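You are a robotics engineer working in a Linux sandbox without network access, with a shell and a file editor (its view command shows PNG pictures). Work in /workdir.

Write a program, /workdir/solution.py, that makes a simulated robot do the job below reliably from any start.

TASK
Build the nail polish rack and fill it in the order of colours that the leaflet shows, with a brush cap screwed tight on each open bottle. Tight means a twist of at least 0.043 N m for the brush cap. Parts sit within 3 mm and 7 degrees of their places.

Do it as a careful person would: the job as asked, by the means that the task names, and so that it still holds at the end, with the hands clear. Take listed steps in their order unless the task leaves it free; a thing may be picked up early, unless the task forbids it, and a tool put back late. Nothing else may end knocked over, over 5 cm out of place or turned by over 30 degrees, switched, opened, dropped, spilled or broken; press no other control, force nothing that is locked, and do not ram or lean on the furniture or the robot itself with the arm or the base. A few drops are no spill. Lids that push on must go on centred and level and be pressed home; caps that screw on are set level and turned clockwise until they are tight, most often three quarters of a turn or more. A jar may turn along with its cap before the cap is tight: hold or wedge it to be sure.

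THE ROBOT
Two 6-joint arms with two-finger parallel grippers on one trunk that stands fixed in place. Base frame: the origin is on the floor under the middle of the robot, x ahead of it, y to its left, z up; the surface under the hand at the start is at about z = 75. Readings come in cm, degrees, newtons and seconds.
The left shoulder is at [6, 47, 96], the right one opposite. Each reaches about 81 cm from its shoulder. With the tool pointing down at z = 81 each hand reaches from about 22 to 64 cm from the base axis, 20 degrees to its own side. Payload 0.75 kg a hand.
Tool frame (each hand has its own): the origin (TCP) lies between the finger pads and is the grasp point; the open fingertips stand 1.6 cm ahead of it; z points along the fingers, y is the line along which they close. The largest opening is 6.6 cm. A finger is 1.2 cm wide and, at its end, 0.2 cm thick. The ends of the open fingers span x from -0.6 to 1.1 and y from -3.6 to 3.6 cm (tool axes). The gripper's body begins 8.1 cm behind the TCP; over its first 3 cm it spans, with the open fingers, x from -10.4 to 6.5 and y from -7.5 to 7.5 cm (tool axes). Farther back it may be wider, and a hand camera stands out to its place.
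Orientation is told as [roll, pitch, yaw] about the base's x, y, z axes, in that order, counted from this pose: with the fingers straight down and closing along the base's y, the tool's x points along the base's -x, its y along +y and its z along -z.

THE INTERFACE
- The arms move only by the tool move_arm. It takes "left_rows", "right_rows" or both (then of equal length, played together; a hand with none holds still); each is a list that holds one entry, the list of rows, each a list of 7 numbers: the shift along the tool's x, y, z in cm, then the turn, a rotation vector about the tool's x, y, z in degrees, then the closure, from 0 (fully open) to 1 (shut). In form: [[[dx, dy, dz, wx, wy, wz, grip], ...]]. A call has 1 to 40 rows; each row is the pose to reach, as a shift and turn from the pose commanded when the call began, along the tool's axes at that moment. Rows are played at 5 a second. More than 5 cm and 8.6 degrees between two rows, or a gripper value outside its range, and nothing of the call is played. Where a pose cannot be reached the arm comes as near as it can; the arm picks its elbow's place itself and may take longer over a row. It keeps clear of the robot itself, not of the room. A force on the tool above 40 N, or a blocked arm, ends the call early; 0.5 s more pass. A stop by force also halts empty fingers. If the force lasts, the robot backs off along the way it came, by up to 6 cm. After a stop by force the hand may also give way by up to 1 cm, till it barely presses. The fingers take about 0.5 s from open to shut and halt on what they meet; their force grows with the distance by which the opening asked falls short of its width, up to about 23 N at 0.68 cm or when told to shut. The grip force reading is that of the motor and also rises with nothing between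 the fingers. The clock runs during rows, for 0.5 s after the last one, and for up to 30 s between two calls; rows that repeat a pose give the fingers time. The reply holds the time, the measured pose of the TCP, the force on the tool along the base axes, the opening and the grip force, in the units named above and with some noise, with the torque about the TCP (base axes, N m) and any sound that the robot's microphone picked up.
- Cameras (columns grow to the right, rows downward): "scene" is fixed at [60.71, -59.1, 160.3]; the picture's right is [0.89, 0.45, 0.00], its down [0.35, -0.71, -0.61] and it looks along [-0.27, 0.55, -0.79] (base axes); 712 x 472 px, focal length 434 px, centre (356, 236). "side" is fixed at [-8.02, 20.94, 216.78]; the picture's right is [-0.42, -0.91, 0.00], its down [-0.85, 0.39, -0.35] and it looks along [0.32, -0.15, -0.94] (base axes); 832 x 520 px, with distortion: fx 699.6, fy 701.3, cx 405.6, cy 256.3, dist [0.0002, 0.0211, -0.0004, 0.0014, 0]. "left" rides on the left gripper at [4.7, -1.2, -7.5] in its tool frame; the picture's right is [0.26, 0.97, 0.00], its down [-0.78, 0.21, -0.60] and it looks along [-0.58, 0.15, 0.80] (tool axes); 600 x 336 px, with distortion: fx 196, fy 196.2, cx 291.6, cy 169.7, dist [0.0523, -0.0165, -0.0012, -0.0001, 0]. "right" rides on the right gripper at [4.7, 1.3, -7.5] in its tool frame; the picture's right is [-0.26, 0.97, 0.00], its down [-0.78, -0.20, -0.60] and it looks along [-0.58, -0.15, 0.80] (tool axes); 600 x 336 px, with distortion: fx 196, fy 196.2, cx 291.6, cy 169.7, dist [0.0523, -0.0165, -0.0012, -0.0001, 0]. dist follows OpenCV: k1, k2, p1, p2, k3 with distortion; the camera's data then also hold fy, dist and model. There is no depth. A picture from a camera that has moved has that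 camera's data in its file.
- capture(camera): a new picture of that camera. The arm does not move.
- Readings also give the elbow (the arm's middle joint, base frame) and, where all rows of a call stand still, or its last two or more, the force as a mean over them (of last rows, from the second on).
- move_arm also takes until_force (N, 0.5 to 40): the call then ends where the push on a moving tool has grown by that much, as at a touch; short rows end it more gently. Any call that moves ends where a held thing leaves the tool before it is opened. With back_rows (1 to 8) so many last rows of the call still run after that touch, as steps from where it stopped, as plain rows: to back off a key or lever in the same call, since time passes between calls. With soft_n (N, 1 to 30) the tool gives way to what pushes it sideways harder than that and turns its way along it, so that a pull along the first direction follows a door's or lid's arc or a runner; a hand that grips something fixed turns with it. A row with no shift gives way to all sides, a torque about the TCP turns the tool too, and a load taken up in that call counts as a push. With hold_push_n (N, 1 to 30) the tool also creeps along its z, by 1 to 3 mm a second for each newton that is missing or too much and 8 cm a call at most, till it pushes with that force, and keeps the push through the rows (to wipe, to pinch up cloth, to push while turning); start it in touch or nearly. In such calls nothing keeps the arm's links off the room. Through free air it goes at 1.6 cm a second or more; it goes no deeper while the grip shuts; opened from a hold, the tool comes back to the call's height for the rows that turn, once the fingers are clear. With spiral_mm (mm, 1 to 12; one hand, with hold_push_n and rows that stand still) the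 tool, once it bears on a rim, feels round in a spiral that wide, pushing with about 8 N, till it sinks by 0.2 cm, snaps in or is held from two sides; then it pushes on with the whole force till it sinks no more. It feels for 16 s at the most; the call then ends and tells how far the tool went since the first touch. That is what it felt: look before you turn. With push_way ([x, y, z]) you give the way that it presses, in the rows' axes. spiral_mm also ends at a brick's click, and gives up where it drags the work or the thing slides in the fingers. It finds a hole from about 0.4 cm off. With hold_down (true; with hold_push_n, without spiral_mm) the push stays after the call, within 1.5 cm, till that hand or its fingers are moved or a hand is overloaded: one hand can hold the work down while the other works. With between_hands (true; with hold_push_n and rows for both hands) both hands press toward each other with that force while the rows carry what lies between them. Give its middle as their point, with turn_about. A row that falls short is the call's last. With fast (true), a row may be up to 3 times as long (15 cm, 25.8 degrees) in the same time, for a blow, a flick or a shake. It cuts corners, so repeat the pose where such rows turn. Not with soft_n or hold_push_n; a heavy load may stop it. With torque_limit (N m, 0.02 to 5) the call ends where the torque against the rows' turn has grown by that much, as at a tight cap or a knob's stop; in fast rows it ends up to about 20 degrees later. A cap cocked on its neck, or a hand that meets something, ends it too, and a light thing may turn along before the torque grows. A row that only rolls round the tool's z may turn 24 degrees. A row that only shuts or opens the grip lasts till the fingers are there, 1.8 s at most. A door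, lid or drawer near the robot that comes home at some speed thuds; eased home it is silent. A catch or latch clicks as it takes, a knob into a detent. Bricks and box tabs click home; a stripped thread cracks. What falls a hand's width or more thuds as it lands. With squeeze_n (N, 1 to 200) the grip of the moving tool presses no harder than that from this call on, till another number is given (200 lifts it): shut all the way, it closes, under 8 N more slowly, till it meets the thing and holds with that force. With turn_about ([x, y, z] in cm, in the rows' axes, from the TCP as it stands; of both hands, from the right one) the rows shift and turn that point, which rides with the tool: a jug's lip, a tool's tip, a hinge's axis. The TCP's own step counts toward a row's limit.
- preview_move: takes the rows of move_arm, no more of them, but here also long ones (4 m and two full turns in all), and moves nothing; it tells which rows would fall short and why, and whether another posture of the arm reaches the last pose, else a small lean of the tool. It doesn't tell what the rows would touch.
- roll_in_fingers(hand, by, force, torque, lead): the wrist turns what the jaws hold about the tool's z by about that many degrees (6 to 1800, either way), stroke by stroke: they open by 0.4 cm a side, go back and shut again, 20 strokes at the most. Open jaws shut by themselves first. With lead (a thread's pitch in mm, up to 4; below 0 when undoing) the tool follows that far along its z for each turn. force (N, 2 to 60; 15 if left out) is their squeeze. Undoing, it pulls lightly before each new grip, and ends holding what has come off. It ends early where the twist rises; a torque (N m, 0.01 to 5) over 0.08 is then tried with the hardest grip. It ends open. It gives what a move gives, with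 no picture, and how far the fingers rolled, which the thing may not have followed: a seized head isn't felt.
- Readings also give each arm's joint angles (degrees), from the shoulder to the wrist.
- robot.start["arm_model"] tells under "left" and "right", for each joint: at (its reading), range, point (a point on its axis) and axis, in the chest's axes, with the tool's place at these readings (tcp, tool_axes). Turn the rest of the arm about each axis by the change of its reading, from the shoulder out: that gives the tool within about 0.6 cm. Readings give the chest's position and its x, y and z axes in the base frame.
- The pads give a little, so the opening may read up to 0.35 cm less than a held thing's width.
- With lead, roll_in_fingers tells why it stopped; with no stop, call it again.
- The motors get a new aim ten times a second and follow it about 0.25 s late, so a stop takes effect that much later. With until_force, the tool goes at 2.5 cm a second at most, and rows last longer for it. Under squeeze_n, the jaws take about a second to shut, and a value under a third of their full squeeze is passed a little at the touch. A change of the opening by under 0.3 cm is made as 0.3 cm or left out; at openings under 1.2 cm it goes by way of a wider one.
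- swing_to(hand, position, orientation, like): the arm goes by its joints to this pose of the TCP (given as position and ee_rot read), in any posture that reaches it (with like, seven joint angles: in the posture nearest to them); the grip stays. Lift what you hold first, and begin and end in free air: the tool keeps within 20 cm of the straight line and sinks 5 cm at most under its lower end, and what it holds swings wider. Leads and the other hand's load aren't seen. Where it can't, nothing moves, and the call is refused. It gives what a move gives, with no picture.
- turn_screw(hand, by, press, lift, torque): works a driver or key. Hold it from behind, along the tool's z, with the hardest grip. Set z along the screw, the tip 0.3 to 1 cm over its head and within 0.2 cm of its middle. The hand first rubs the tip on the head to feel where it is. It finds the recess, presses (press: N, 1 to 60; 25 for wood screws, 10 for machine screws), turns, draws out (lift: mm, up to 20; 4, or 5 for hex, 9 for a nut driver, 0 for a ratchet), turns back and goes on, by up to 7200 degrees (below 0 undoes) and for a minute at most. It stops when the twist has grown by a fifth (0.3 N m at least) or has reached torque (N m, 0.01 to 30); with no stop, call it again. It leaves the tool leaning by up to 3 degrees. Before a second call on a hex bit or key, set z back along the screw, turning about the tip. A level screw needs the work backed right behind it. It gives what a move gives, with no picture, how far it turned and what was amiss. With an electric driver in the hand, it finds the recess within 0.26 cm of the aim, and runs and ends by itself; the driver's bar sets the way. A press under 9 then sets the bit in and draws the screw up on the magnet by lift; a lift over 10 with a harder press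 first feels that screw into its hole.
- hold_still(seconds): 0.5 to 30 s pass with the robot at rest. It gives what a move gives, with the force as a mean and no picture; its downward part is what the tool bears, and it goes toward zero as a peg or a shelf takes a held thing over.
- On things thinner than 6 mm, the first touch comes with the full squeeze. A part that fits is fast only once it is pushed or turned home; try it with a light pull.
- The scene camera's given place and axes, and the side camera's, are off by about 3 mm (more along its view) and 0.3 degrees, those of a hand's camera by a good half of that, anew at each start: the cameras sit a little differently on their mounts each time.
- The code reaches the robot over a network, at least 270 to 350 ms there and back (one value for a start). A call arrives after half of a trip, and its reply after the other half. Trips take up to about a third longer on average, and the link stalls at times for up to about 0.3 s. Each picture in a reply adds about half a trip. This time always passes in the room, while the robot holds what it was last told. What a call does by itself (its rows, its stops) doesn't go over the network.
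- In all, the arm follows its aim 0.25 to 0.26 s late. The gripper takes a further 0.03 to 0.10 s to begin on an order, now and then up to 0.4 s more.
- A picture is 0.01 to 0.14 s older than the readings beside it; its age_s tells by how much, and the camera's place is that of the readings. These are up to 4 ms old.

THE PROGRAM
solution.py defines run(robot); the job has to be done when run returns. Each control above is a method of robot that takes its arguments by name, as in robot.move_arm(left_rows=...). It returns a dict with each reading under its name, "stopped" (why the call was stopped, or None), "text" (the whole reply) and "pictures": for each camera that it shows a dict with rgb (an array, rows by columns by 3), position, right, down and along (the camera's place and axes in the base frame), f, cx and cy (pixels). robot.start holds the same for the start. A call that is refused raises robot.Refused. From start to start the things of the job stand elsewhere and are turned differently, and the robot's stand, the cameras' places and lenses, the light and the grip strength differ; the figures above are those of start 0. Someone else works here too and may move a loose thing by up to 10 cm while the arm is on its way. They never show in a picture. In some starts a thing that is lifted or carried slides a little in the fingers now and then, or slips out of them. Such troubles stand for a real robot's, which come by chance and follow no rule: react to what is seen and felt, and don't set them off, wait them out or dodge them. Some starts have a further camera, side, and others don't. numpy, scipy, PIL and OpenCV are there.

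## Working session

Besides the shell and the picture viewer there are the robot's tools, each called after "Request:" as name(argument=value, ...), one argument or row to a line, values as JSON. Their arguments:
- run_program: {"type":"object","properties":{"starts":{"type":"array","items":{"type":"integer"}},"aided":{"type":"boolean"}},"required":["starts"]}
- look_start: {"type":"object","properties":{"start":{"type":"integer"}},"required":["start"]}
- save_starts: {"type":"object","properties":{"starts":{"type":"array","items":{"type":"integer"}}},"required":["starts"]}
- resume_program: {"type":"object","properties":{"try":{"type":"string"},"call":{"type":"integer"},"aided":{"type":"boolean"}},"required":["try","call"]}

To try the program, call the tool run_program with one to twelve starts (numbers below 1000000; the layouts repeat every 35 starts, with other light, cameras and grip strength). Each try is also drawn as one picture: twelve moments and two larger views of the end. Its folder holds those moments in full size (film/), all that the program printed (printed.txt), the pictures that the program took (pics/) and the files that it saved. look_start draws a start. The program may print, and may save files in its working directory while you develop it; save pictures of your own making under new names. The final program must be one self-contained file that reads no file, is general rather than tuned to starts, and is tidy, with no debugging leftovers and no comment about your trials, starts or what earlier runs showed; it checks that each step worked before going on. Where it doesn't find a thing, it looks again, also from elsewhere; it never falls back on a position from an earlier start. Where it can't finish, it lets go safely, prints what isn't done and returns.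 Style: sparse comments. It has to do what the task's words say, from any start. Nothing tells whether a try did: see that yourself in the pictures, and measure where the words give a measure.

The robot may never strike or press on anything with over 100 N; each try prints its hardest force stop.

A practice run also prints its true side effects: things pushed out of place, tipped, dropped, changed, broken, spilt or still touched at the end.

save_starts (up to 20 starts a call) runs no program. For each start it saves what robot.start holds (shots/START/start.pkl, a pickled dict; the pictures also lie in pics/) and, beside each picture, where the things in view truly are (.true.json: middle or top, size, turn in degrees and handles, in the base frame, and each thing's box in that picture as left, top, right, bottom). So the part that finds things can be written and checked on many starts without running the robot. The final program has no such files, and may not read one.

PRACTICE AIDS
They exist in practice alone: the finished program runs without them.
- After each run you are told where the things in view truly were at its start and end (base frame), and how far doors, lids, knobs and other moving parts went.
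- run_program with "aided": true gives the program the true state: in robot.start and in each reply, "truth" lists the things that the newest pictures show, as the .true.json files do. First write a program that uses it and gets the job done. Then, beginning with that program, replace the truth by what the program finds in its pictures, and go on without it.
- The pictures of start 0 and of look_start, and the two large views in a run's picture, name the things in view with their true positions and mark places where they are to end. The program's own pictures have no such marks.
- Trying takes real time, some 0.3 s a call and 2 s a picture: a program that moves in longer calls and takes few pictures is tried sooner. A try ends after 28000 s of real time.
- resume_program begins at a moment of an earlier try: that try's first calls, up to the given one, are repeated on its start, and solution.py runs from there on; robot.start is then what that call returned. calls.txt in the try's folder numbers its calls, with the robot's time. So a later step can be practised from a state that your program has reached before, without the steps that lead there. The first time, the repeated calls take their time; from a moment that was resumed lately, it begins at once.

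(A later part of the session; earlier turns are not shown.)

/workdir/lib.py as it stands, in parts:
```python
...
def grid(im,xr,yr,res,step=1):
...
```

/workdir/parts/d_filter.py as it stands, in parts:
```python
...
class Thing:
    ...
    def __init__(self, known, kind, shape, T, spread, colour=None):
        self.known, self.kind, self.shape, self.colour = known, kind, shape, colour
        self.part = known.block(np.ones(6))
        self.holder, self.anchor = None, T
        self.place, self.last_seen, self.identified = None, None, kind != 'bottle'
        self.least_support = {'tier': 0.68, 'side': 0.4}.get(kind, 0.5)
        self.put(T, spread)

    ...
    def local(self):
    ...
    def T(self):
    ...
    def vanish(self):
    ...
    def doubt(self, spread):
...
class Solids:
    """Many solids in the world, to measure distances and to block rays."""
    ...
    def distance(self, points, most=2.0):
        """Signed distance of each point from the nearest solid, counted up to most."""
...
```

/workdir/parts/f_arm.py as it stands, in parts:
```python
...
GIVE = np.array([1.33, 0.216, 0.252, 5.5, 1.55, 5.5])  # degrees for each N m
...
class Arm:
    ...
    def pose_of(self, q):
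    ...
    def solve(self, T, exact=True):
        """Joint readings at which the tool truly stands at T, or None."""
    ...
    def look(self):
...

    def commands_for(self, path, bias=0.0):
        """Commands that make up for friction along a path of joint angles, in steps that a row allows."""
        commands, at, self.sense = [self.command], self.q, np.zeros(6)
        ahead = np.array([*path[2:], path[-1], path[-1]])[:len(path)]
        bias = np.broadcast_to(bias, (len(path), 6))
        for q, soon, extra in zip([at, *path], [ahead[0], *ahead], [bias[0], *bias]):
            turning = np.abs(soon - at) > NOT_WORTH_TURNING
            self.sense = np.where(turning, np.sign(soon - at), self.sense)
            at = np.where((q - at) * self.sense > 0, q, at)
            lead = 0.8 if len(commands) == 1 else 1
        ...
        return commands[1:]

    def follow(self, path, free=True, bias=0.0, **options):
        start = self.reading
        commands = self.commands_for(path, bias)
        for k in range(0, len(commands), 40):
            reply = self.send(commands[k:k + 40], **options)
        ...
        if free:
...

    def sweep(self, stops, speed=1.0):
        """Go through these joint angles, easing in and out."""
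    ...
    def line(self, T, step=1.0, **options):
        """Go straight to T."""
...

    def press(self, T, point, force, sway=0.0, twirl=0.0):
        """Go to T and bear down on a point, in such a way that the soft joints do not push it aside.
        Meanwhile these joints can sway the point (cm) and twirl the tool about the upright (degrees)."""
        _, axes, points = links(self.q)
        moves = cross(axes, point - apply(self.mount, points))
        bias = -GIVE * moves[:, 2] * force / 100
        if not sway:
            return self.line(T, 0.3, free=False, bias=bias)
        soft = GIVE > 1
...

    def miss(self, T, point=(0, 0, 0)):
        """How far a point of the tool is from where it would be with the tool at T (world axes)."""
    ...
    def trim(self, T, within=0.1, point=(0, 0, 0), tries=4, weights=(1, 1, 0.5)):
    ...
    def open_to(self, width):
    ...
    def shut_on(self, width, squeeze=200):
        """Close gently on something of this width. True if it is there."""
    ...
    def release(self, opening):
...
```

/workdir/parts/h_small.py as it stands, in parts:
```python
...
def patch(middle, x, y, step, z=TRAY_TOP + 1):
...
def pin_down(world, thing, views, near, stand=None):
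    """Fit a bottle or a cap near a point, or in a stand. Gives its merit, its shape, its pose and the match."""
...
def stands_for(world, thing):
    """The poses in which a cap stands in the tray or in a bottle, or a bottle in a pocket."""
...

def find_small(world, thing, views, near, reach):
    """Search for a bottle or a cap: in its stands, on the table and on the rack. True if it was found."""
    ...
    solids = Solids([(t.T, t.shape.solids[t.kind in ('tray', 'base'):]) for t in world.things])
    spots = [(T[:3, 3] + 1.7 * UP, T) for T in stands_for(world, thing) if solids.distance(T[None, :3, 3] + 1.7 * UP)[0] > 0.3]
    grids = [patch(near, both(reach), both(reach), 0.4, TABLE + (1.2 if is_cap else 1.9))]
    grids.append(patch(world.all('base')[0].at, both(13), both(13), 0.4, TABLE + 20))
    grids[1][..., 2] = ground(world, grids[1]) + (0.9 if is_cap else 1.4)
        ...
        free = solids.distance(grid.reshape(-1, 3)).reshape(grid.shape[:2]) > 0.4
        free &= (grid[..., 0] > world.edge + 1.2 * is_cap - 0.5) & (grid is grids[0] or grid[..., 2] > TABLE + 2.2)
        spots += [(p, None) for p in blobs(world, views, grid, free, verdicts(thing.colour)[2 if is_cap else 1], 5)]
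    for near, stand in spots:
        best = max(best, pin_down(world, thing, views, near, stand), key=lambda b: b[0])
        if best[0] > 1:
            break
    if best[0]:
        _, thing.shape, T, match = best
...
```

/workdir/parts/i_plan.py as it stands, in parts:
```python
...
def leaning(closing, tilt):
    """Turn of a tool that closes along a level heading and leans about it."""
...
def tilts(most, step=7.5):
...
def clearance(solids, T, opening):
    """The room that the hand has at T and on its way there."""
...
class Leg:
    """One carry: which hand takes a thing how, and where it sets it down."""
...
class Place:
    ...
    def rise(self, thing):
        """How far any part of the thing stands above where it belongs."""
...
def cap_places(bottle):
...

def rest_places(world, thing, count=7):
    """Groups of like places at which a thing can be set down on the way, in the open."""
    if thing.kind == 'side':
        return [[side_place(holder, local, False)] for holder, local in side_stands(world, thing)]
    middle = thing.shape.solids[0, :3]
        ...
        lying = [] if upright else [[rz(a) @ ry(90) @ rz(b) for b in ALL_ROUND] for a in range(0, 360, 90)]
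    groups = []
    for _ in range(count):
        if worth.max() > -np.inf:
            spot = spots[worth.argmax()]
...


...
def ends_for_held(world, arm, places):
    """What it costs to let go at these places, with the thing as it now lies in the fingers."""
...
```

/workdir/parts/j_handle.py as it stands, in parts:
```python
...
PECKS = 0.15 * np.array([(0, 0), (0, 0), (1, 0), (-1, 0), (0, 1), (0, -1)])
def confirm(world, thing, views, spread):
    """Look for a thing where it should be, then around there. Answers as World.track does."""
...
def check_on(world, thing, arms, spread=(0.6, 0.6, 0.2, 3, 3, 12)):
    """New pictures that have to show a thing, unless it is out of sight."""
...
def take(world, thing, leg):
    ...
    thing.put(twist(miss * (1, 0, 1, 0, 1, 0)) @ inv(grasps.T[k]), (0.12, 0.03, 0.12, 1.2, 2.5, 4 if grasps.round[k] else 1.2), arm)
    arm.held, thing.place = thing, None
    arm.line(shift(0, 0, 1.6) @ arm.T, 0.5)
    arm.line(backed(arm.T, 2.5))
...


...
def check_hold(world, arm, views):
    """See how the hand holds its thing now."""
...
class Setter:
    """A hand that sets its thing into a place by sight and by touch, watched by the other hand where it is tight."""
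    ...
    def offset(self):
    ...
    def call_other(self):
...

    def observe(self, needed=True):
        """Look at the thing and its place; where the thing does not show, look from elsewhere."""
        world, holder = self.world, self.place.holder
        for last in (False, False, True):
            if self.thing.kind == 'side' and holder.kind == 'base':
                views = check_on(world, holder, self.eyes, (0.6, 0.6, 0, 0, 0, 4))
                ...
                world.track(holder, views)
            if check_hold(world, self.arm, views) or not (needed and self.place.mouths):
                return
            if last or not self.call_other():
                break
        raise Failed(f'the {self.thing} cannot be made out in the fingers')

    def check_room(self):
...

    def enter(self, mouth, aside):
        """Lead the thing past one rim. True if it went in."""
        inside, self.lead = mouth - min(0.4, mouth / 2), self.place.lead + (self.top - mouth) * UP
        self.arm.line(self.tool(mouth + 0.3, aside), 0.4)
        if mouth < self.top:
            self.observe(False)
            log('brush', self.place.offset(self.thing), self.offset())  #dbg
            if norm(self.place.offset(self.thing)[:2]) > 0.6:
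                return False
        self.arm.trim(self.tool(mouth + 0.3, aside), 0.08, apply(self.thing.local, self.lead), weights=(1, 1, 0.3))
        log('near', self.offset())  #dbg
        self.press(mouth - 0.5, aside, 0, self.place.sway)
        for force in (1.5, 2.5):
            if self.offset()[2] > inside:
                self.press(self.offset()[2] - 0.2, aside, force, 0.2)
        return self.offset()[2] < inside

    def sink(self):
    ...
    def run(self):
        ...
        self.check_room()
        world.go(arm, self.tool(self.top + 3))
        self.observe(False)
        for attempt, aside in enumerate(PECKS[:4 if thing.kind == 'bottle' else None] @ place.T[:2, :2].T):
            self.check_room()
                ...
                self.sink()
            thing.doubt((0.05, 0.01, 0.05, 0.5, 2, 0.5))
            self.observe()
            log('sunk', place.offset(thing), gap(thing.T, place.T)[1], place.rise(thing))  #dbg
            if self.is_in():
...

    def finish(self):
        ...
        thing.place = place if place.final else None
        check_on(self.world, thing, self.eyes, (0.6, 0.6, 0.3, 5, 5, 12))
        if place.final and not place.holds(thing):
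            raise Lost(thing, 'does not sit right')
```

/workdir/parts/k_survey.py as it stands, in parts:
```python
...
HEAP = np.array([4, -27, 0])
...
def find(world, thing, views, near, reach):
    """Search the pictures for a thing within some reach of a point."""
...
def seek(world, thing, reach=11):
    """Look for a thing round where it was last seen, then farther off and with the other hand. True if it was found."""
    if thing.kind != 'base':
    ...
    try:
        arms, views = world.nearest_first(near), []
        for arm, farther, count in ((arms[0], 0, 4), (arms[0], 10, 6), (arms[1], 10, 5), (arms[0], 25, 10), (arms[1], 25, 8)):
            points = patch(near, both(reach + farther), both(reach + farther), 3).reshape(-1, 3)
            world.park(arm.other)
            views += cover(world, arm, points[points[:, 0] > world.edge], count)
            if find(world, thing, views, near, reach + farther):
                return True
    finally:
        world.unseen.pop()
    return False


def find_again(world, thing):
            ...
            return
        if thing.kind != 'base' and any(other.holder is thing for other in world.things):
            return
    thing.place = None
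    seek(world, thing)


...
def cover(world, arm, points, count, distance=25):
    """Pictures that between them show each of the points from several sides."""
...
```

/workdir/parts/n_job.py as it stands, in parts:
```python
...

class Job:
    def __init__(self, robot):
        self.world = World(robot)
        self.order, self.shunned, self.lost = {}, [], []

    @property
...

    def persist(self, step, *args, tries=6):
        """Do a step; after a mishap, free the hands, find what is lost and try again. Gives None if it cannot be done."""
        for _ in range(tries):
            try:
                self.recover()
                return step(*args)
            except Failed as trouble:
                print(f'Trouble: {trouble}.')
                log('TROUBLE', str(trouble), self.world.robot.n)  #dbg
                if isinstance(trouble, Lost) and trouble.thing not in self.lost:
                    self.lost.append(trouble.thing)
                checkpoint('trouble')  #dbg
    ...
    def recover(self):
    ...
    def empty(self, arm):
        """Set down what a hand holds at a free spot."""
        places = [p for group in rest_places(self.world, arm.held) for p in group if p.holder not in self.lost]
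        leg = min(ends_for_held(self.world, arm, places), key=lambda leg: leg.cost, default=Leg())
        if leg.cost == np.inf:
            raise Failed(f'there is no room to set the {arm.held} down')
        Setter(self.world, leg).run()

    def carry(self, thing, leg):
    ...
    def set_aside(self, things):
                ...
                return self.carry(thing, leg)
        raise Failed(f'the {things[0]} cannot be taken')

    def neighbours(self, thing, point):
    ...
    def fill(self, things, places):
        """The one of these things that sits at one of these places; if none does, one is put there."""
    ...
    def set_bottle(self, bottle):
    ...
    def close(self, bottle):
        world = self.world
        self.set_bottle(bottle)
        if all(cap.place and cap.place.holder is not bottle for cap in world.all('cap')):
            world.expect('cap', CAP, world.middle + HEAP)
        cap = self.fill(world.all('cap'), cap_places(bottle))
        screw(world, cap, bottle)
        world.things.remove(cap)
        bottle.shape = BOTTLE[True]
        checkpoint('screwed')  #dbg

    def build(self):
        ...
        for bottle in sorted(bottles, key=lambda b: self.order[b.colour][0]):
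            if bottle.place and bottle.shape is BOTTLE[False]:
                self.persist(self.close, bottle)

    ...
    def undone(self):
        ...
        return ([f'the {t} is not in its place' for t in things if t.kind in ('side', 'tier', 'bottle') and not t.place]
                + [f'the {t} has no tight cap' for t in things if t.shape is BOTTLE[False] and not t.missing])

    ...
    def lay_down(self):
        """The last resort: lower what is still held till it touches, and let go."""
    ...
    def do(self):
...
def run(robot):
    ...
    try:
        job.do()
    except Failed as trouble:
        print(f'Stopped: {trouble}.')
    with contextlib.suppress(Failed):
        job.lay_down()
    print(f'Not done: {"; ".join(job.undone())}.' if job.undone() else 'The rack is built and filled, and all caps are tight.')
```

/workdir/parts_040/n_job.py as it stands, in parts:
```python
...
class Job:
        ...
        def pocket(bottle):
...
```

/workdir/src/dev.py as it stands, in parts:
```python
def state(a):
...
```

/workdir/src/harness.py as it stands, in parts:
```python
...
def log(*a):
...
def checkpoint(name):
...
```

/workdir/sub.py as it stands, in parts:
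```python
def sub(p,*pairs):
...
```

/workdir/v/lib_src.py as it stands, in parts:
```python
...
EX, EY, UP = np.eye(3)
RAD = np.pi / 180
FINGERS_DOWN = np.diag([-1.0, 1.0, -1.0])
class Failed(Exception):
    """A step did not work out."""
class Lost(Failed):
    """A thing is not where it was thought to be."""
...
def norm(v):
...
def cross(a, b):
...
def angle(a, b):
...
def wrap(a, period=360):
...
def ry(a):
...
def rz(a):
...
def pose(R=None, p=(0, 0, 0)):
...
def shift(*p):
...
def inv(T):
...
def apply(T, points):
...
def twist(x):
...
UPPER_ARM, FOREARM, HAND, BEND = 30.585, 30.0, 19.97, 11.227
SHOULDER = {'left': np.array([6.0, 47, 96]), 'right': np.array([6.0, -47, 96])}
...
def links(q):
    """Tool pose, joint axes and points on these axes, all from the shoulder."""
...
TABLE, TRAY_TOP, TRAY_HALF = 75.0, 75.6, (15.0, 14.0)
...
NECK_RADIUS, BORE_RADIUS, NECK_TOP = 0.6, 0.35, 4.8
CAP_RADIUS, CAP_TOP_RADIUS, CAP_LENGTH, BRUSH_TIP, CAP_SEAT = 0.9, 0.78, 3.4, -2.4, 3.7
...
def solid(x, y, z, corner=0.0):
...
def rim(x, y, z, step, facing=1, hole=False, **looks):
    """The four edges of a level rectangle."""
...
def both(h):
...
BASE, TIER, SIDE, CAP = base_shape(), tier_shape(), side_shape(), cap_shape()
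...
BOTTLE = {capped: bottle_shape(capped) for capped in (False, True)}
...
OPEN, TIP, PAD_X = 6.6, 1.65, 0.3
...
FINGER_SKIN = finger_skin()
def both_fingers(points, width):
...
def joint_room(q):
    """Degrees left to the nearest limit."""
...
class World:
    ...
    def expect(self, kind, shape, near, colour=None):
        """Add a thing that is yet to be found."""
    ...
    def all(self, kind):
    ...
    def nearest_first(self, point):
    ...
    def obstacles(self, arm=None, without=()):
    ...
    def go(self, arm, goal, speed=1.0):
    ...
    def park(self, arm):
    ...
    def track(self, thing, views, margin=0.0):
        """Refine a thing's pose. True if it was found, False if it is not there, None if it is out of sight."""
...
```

View /workdir/v/a.png

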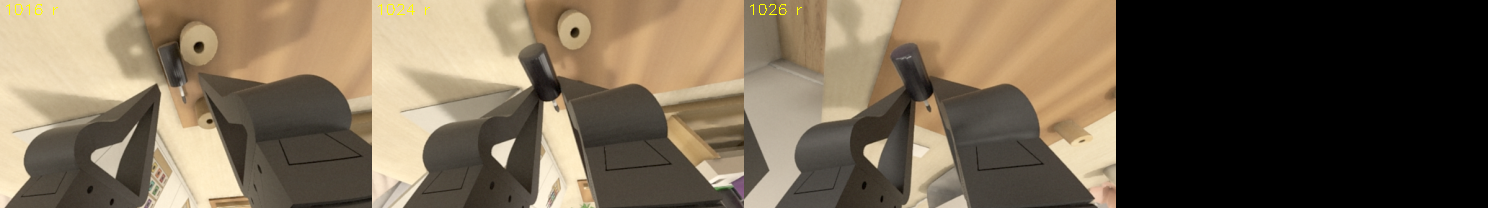

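```bash
cd /workdir; cp -r parts parts_041; cat > parts/m_screw.py <<'EOF'


# ---------------------------------------------------------------- screwing a cap on

PITCH, CAP_WIDTH, GRIP_HEIGHT, HOVER = 0.33, 1.65, CAP_SEAT + 1.55, 3.6
ROLL_LIMIT, LEAST_TURN, SCREW_SQUEEZE, TIGHT = 146, 450, 15, 0.07
LOWERING = np.array([0, 1, 1, 0, 0, 0])


class Twister:
    """A hand that stands straight over a bottle and rolls about the bottle's axis."""

    def __init__(self, world, bottle):
        self.world, self.bottle = world, bottle
        self.arm = world.nearest_first(bottle.at)[0]
        self.caps = [cap for cap in world.all('cap') if cap.holder is bottle]

    def joints(self, roll, height=0.0):
        """Joint angles with the wrist on the bottle's axis, at a roll, and the fingertips round the cap."""
        at = apply(self.bottle.T, (0, 0, NECK_TOP))
        at[2] = self.bottle.place.T[2, 3] + GRIP_HEIGHT + height
        tips, yaw = pose(ry(-PAD_X / (HAND + TIP) / RAD)) @ shift(-PAD_X, 0, -TIP), 0
        for _ in range(3):
            q = self.arm.solve(pose(rz(yaw) @ FINGERS_DOWN, at) @ tips)
            if q is None:
                raise Failed(f'the hand does not reach over the {self.bottle}')
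            yaw += wrap(q[5] - roll)
        return q

    def tool(self, roll, height=0.0):
        return self.arm.pose_of(self.joints(roll, height))

    def opening(self, roll):
        solids = self.world.obstacles(without=[self.bottle, *self.caps])
        return next((width for width in (4.2, 3.4) if clearance(solids, self.tool(roll), width) > 0.1), 2.8)

    def grip(self, roll):
        """True if the cap is between the fingers."""
        arm = self.arm
        arm.sweep([self.joints(roll, HOVER)])
        if abs(arm.width - self.opening(roll)) > 0.3:
            arm.open_to(self.opening(roll))
        self.world.track(self.bottle, self.world.look(arm), 0.1)
        arm.line(self.tool(roll, 1.4), 0.5)
        if arm.miss(self.tool(roll, 1.4))[2] > 0.8:
            return False
        arm.trim(self.tool(roll, 1.4), 0.1, weights=(1, 1, 0.15))
        arm.line(self.tool(roll), 0.35)
        log('twister', arm.miss(self.tool(roll)), arm.width, state(arm))  #dbg
        return arm.shut_on(CAP_WIDTH, SCREW_SQUEEZE)

    def roll(self, to, **options):
        """Roll while bearing down, so that the bottle stays in its pocket. True if the twist stopped it."""
        arm, start = self.arm, self.arm.q[5]
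        height = arm.miss(self.tool(start))[2]
        rolls = np.linspace(start, to, int(abs(to - start) / 7.5) + 2)[1:]
        path = [self.joints(roll, height - PITCH * (roll - start) / 360) for roll in rolls]
        reply = arm.follow(path, False, arm.bearing(arm.T[:3, 3], 2), LOWERING, **options)
        self.bottle.turned = max(self.bottle.turned + arm.q[5] - start, 0)
        log('rolled', start, arm.q[5], self.bottle.turned, height, arm.miss(self.tool(arm.q[5])), state(arm))  #dbg
        return bool(reply['stopped'])

    def stroke(self, start, to, **options):
        """Grip, roll, let go and rise. Gives how far the hand rolled before the twist stopped it."""
        arm = self.arm
        stopped = self.grip(start) and self.roll(to, **options)
        held = abs(arm.width - CAP_WIDTH) < 0.4
        arm.release(min(self.opening(arm.q[5]), 3.4))
        arm.line(self.tool(arm.q[5], HOVER), 0.7)
        log('risen', arm.miss(self.tool(arm.q[5], HOVER)), stopped)  #dbg
        if not held:
            raise Lost(self.bottle, 'has no cap where the fingers feel for it')
        return arm.q[5] - start if stopped else np.inf


def screw(world, bottle):
    """Turn the cap stroke by stroke, till a fresh grip cannot turn it with the full twist."""
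    hand, start = Twister(world, bottle), -ROLL_LIMIT
    world.park(hand.arm.other)
    world.go(hand.arm, hand.joints(start, HOVER))
    for _ in range(10):
        rolled = hand.stroke(start, ROLL_LIMIT, torque_limit=TIGHT)
        bottle.shape = BOTTLE[True]
        world.things = [thing for thing in world.things if thing not in hand.caps]
        checkpoint('stroke')  #dbg
        if rolled < np.inf and bottle.turned < LEAST_TURN:
            # A stop this early means a cocked cap.
            hand.stroke(ROLL_LIMIT, -ROLL_LIMIT)
        elif rolled < 25:
            return
        start = -ROLL_LIMIT if rolled == np.inf else max(hand.arm.q[5] - 60, -ROLL_LIMIT)
    raise Failed(f'the cap on the {bottle} does not tighten')
EOF
cat > /tmp/e1.py <<'EOF'
from sub import sub
sub('f_arm.py',
("""    def commands_for(self, path, bias=0.0):
        \"\"\"Commands that make up for friction along a path of joint angles, in steps that a row allows.\"\"\"
""","""    def commands_for(self, path, bias, driven):
        \"\"\"Commands that make up for friction along a path of joint angles, in steps that a row allows.
        Joints with a sign in driven are driven that way all along.\"\"\"
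"""),
("""            self.sense = np.where(turning, np.sign(soon - at), self.sense)
""","""            self.sense = np.where(driven, driven, np.where(turning, np.sign(soon - at), self.sense))
"""),
("""    def follow(self, path, free=True, bias=0.0, **options):
        start = self.reading
        commands = self.commands_for(path, bias)
""","""    def follow(self, path, free=True, bias=0.0, driven=0, **options):
        start = self.reading
        commands = self.commands_for(path, bias, driven)
"""),
("""    def press(self, T, point, force, sway=0.0, twirl=0.0):
""","""    def levers(self, point):
        \"\"\"How each joint moves a point, and its axis.\"\"\"
        _, axes, points = links(self.q)
        return cross(axes, point - apply(self.mount, points)), axes

    def bearing(self, point, force):
        \"\"\"How far the joints give when the tool bears down on a point.\"\"\"
        return -GIVE * self.levers(point)[0][:, 2] * force / 100

    def press(self, T, point, force, sway=0.0, twirl=0.0):
"""),
("""        _, axes, points = links(self.q)
        moves = cross(axes, point - apply(self.mount, points))
        bias = -GIVE * moves[:, 2] * force / 100
        if not sway:
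""","""        bias, (moves, axes) = self.bearing(point, force), self.levers(point)
        if not sway:
"""))
sub('d_filter.py',
("""        self.place, self.last_seen, self.identified = None, None, kind != 'bottle'
""","""        self.place, self.last_seen, self.identified, self.mirages = None, None, kind != 'bottle', []
        self.turned, self.tight = 0.0, True
"""))
sub('j_handle.py',
("""    arm.held, thing.place = thing, None
""","""    arm.held, thing.place, thing.mirages = thing, None, []
"""),
("""    def observe(self, needed=True):
        \"\"\"Look at the thing and its place; where the thing does not show, look from elsewhere.\"\"\"
        world, holder = self.world, self.place.holder
        for last in (False, False, True):
""","""    def observe(self, tries=1):
        \"\"\"Look at the thing and its place, from so many sides at the most. True if the thing showed.\"\"\"
        world, holder = self.world, self.place.holder
        for attempt in range(tries if self.place.mouths else 1):
            if attempt and not self.call_other():
                break
"""),
("""            if check_hold(world, self.arm, views) or not (needed and self.place.mouths):
                return
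            if last or not self.call_other():
                break
        raise Failed(f'the {self.thing} cannot be made out in the fingers')
""","""            if check_hold(world, self.arm, views):
                return True
        return False
"""),
("""    def enter(self, mouth, aside):
        \"\"\"Lead the thing past one rim. True if it went in.\"\"\"
        inside, self.lead = mouth - min(0.4, mouth / 2), self.place.lead + (self.top - mouth) * UP
        self.arm.line(self.tool(mouth + 0.3, aside), 0.4)
        if mouth < self.top:
            self.observe(False)
            log('brush', self.place.offset(self.thing), self.offset())  #dbg
            if norm(self.place.offset(self.thing)[:2]) > 0.6:
                return False
        self.arm.trim(self.tool(mouth + 0.3, aside), 0.08, apply(self.thing.local, self.lead), weights=(1, 1, 0.3))
        log('near', self.offset())  #dbg
        self.press(mouth - 0.5, aside, 0, self.place.sway)
        for force in (1.5, 2.5):
            if self.offset()[2] > inside:
                self.press(self.offset()[2] - 0.2, aside, force, 0.2)
        return self.offset()[2] < inside
""","""    def is_past(self, mouth):
        return self.offset()[2] < mouth - min(0.4, mouth / 2)

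    def peck(self, mouth, aside):
        self.arm.trim(self.tool(mouth + 0.3, aside), 0.08, apply(self.thing.local, self.lead), weights=(1, 1, 0.3))
        log('near', self.offset())  #dbg
        self.press(mouth - 0.5, aside, 0, self.place.sway)
        return self.is_past(mouth)

    def enter(self, mouth, aside):
        \"\"\"Lead the thing past one rim. True if it went in.\"\"\"
        self.lead = self.place.lead + (self.top - mouth) * UP
        self.arm.line(self.tool(mouth + 0.3, aside), 0.4)
        if mouth < self.top:
            self.observe()
            log('brush', self.place.offset(self.thing), self.offset())  #dbg
            return norm(self.place.offset(self.thing)[:2]) < 0.6 and any(self.peck(mouth, aside + 0.8 * more) for more in PECKS)
        self.peck(mouth, aside)
        for force in (1.5, 2.5):
            if not self.is_past(mouth):
                self.press(self.offset()[2] - 0.2, aside, force, 0.2)
        return self.is_past(mouth)
"""),
("""        world.go(arm, self.tool(self.top + 3))
        self.observe(False)
""","""        world.go(arm, self.tool(self.top + 3))
        self.observe()
"""),
("""                self.call_other()
            self.observe()
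            log('hover'""","""                self.call_other()
            if not self.observe(3) and place.mouths:
                raise Failed(f'the {thing} cannot be made out in the fingers')
            log('hover'"""),
("""            thing.doubt((0.05, 0.01, 0.05, 0.5, 2, 0.5))
            self.observe()
""","""            thing.doubt((0.05, 0.01, 0.05, 0.5, 2, 0.5))
            self.observe(1 if thing.kind == 'cap' else 3)
"""),
("""        check_on(self.world, thing, self.eyes, (0.6, 0.6, 0.3, 5, 5, 12))
        if place.final""","""        found = confirm(self.world, thing, self.world.look(*self.eyes, but=thing), (0.6, 0.6, 0.3, 5, 5, 12))
        # A black cap may not show among the others; the fingers will feel for it.
        if found is False and not (thing.kind == 'cap' and place.final):
            raise Lost(thing)
        if place.final"""))
sub('i_plan.py',
("""def rest_places(world, thing, count=7):
    \"\"\"Groups of like places at which a thing can be set down on the way, in the open.\"\"\"
    if thing.kind == 'side':
""","""def rest_places(world, thing, count=7, hanging=False):
    \"\"\"Groups of like places at which a thing can be set down on the way, in the open;
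    or at which it can be let go just as it is hanging in the fingers.\"\"\"
    if thing.kind == 'side' and not hanging:
"""),
("""    groups = []
    for _ in range(count):
""","""    if hanging:
        upright, lying = [], [[leaning(a, tilt) @ thing.local[:3, :3]] for a in range(0, 360, 45) for tilt in tilts(45, 15)]
        skin = np.vstack([skin, apply(inv(thing.local), both_fingers(FINGER_SKIN[:12], thing.holder.width + 1)) - middle])
    groups = []
    for _ in range(count):
"""))
sub('h_small.py',
("""    spots = [(T[:3, 3] + 1.7 * UP, T) for T in stands_for(world, thing) if solids.distance(T[None, :3, 3] + 1.7 * UP)[0] > 0.3]
""","""    spots = [(T[:3, 3] + 1.7 * UP, T) for T in stands_for(world, thing) if solids.distance(T[None, :3, 3] + 1.7 * UP)[0] > 0.3]
    rack = Solids([(world.all('base')[0].T, np.array([solid(both(11), both(10), both(30))]))])
"""),
("""        free &= (grid[..., 0] > world.edge + 1.2 * is_cap - 0.5) & (grid is grids[0] or grid[..., 2] > TABLE + 2.2)
""","""        free &= (grid[..., 0] > world.edge + 3 * is_cap - 0.5) & (grid is grids[0] or grid[..., 2] > TABLE + 2.2)
"""),
("""    for near, stand in spots:
        best = max(best, pin_down(world, thing, views, near, stand), key=lambda b: b[0])
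        if best[0] > 1:
            break
""","""    for spot, stand in spots:
        merit, *found = pin_down(world, thing, views, spot, stand) if np.abs(spot - near)[:2].max() < reach + 1 else (0,)
        if found and not any(is_like(found[1], T) for T in thing.mirages):
            # The shadows in the rack look much like caps.
            best = max(best, (merit - 0.4 * (is_cap and rack.distance(spot[None])[0] < 0), *found), key=lambda b: b[0])
        if best[0] > 1.1:
            break
"""),
("""def find_small(""","""def is_like(A, B):
    return norm(apply(A, 1.7 * UP) - apply(B, 1.7 * UP)) < 1.2 and angle(A[:3, 2], B[:3, 2]) < 25


def find_small("""))
sub('k_survey.py',
("""        arms, views = world.nearest_first(near), []
        for arm, farther, count in ((arms[0], 0, 4), (arms[0], 10, 6), (arms[1], 10, 5), (arms[0], 25, 10), (arms[1], 25, 8)):
            points = patch(near, both(reach + farther), both(reach + farther), 3).reshape(-1, 3)
            world.park(arm.other)
            views += cover(world, arm, points[points[:, 0] > world.edge], count)
            if find(world, thing, views, near, reach + farther):
                return True
""","""        arms, views = world.nearest_first(near), []
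        rounds = [(arms[0], near, reach, 4), (arms[0], near, reach + 10, 6), (arms[1], near, reach + 10, 5)]
        rounds += [(arm, world.middle + HEAP * (1, -np.sign(SHOULDER[arm.name][1]), 1), 30, 10) for arm in arms]
        for arm, middle, half, count in rounds:
            points = patch(middle, both(half), both(half), 3).reshape(-1, 3)
            world.park(arm.other)
            views += cover(world, arm, points[points[:, 0] > world.edge], count)
            if find(world, thing, views, middle, half):
                return True
"""),
("""Look for a thing round where it was last seen, then farther off and with the other hand. True if it was found.""",
 """Look for a thing round where it was last seen, then with the other hand, then everywhere. True if it was found."""),
("""        if thing.kind != 'base' and any(other.holder is thing for other in world.things):
            return
    thing.place = None
    seek(world, thing)
""","""        if thing.kind == 'tier' and any(other.holder is thing for other in world.things):
            return
        if thing.kind == 'cap' and not thing.place:
            thing.mirages.append(thing.T)
    for cap in world.all('cap'):
        if cap.holder is thing:
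            cap.place = None
            cap.vanish()
    thing.place, thing.identified = None, thing.identified and thing.tight
    seek(world, thing)
"""))
sub('n_job.py',
("""        for _ in range(tries):
            try:
                self.recover()
                return step(*args)
            except Failed as trouble:
                print(f'Trouble: {trouble}.')
""","""        for _ in range(tries):
            try:
                self.recover()
                return step(*args)
            except Failed as trouble:
                if str(trouble) != self.trouble:
                    print(f'Trouble: {trouble}.')
                self.trouble = str(trouble)
"""),
("""        self.order, self.shunned, self.lost = {}, [], []
""","""        self.order, self.shunned, self.lost, self.trouble = {}, [], [], ''
"""),
("""        \"\"\"Set down what a hand holds at a free spot.\"\"\"
        places = [p for group in rest_places(self.world, arm.held) for p in group if p.holder not in self.lost]
        leg = min(ends_for_held(self.world, arm, places), key=lambda leg: leg.cost, default=Leg())
        if leg.cost == np.inf:
            raise Failed(f'there is no room to set the {arm.held} down')
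        Setter(self.world, leg).run()
""","""        \"\"\"Draw what a hand holds straight up, and set it down at a free spot.\"\"\"
        world = self.world
        if joint_room(arm.solve(shift(0, 0, 4) @ arm.T)) > -3:
            arm.line(shift(0, 0, 4) @ arm.T, 0.5)
        for hanging in (False, True):
            places = [p for group in rest_places(world, arm.held, hanging=hanging) for p in group if p.holder not in self.lost]
            legs = [leg for leg in ends_for_held(world, arm, places) if leg.cost < np.inf]
            if legs:
                return Setter(world, min(legs, key=lambda leg: leg.cost + hanging * apply(leg.end.T, leg.end.goal.lead)[2])).run()
        raise Failed(f'there is no room to set the {arm.held} down')
"""),
("""        raise Failed(f'the {things[0]} cannot be taken')
""","""        raise Lost(things[-1], 'cannot be taken')
"""),
("""        world = self.world
        self.set_bottle(bottle)
        if all(cap.place and cap.place.holder is not bottle for cap in world.all('cap')):
            world.expect('cap', CAP, world.middle + HEAP)
        cap = self.fill(world.all('cap'), cap_places(bottle))
        screw(world, cap, bottle)
        world.things.remove(cap)
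        bottle.shape = BOTTLE[True]
        checkpoint('screwed')  #dbg
""","""        world, bottle.tight = self.world, False
        self.set_bottle(bottle)
        try:
            if bottle.shape is BOTTLE[False]:
                if all(cap.place and cap.place.holder is not bottle for cap in world.all('cap')):
                    world.expect('cap', CAP, world.middle + HEAP)
                self.fill(world.all('cap'), cap_places(bottle))
                bottle.turned = 0.0
            screw(world, bottle)
        except Failed:
            self.lost += [bottle] + [cap for cap in world.all('cap') if cap.holder is bottle]
            raise
        bottle.tight = True
        checkpoint('screwed')  #dbg
"""),
("""            if bottle.place and bottle.shape is BOTTLE[False]:
""","""            if bottle.place and is_open(bottle):
"""),
("""for t in things if t.shape is BOTTLE[False] and not t.missing])""","""for t in things if is_open(t) and not t.missing])"""),
("""class Job:
""","""def is_open(bottle):
    return bottle.shape is BOTTLE[False] or not bottle.tight


class Job:
"""),
("""    try:
        job.do()
    except Failed as trouble:
        print(f'Stopped: {trouble}.')
    with contextlib.suppress(Failed):
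        job.lay_down()
""","""    try:
        job.do()
    except Failed as trouble:
        print(f'Stopped: {trouble}.')
    finally:
        with contextlib.suppress(Failed):
            job.lay_down()
"""))
EOF
PYTHONPATH=. python3 /tmp/e1.py; cat sub.py; grep -n "observe(" parts/*.py
```

```text
def sub(p,*pairs):
    p='/workdir/'+(p if '/' in p else 'parts/'+p); s=open(p).read()
    for a,b in pairs:
        assert s.count(a)==1,(p,a,s.count(a))
        s=s.replace(a,b)
    open(p,'w').write(s)
parts/f_arm.py:76:        self.observe(pose(rz(yaw) @ ry(pitch) @ rx(roll) @ FINGERS_DOWN, value('position')))
parts/f_arm.py:79:    def observe(self, reading):
parts/j_handle.py:126:    def observe(self, tries=1):
parts/j_handle.py:170:            self.observe()
parts/j_handle.py:197:        self.observe()
parts/j_handle.py:203:            if not self.observe(3) and place.mouths:
parts/j_handle.py:209:            self.observe(1 if thing.kind == 'cap' else 3)
```

```bash
cd /workdir; ls; wc -l parts/*.py; cat resume.txt
```

```text
build.py
dev.py
lc
lg
lib.py
lst.py
mont.py
old
ov.py
parts
parts_040
parts_041
pics
plot.py
py
resume.txt
runs
shots
solution.py
src
start0
sub.py
t.py
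v
   191 parts/a_math.py
   176 parts/b_shapes.py
    58 parts/c_gripper.py
   173 parts/d_filter.py
    56 parts/d_palette.py
   258 parts/e_vision.py
   260 parts/f_arm.py
   258 parts/g_world.py
    70 parts/h_find.py
   173 parts/h_small.py
    58 parts/h_space.py
   300 parts/i_plan.py
   226 parts/j_handle.py
   239 parts/k_survey.py
    92 parts/l_site.py
    92 parts/m_screw.py
   249 parts/n_job.py
  2929 total
041_start23 603
```

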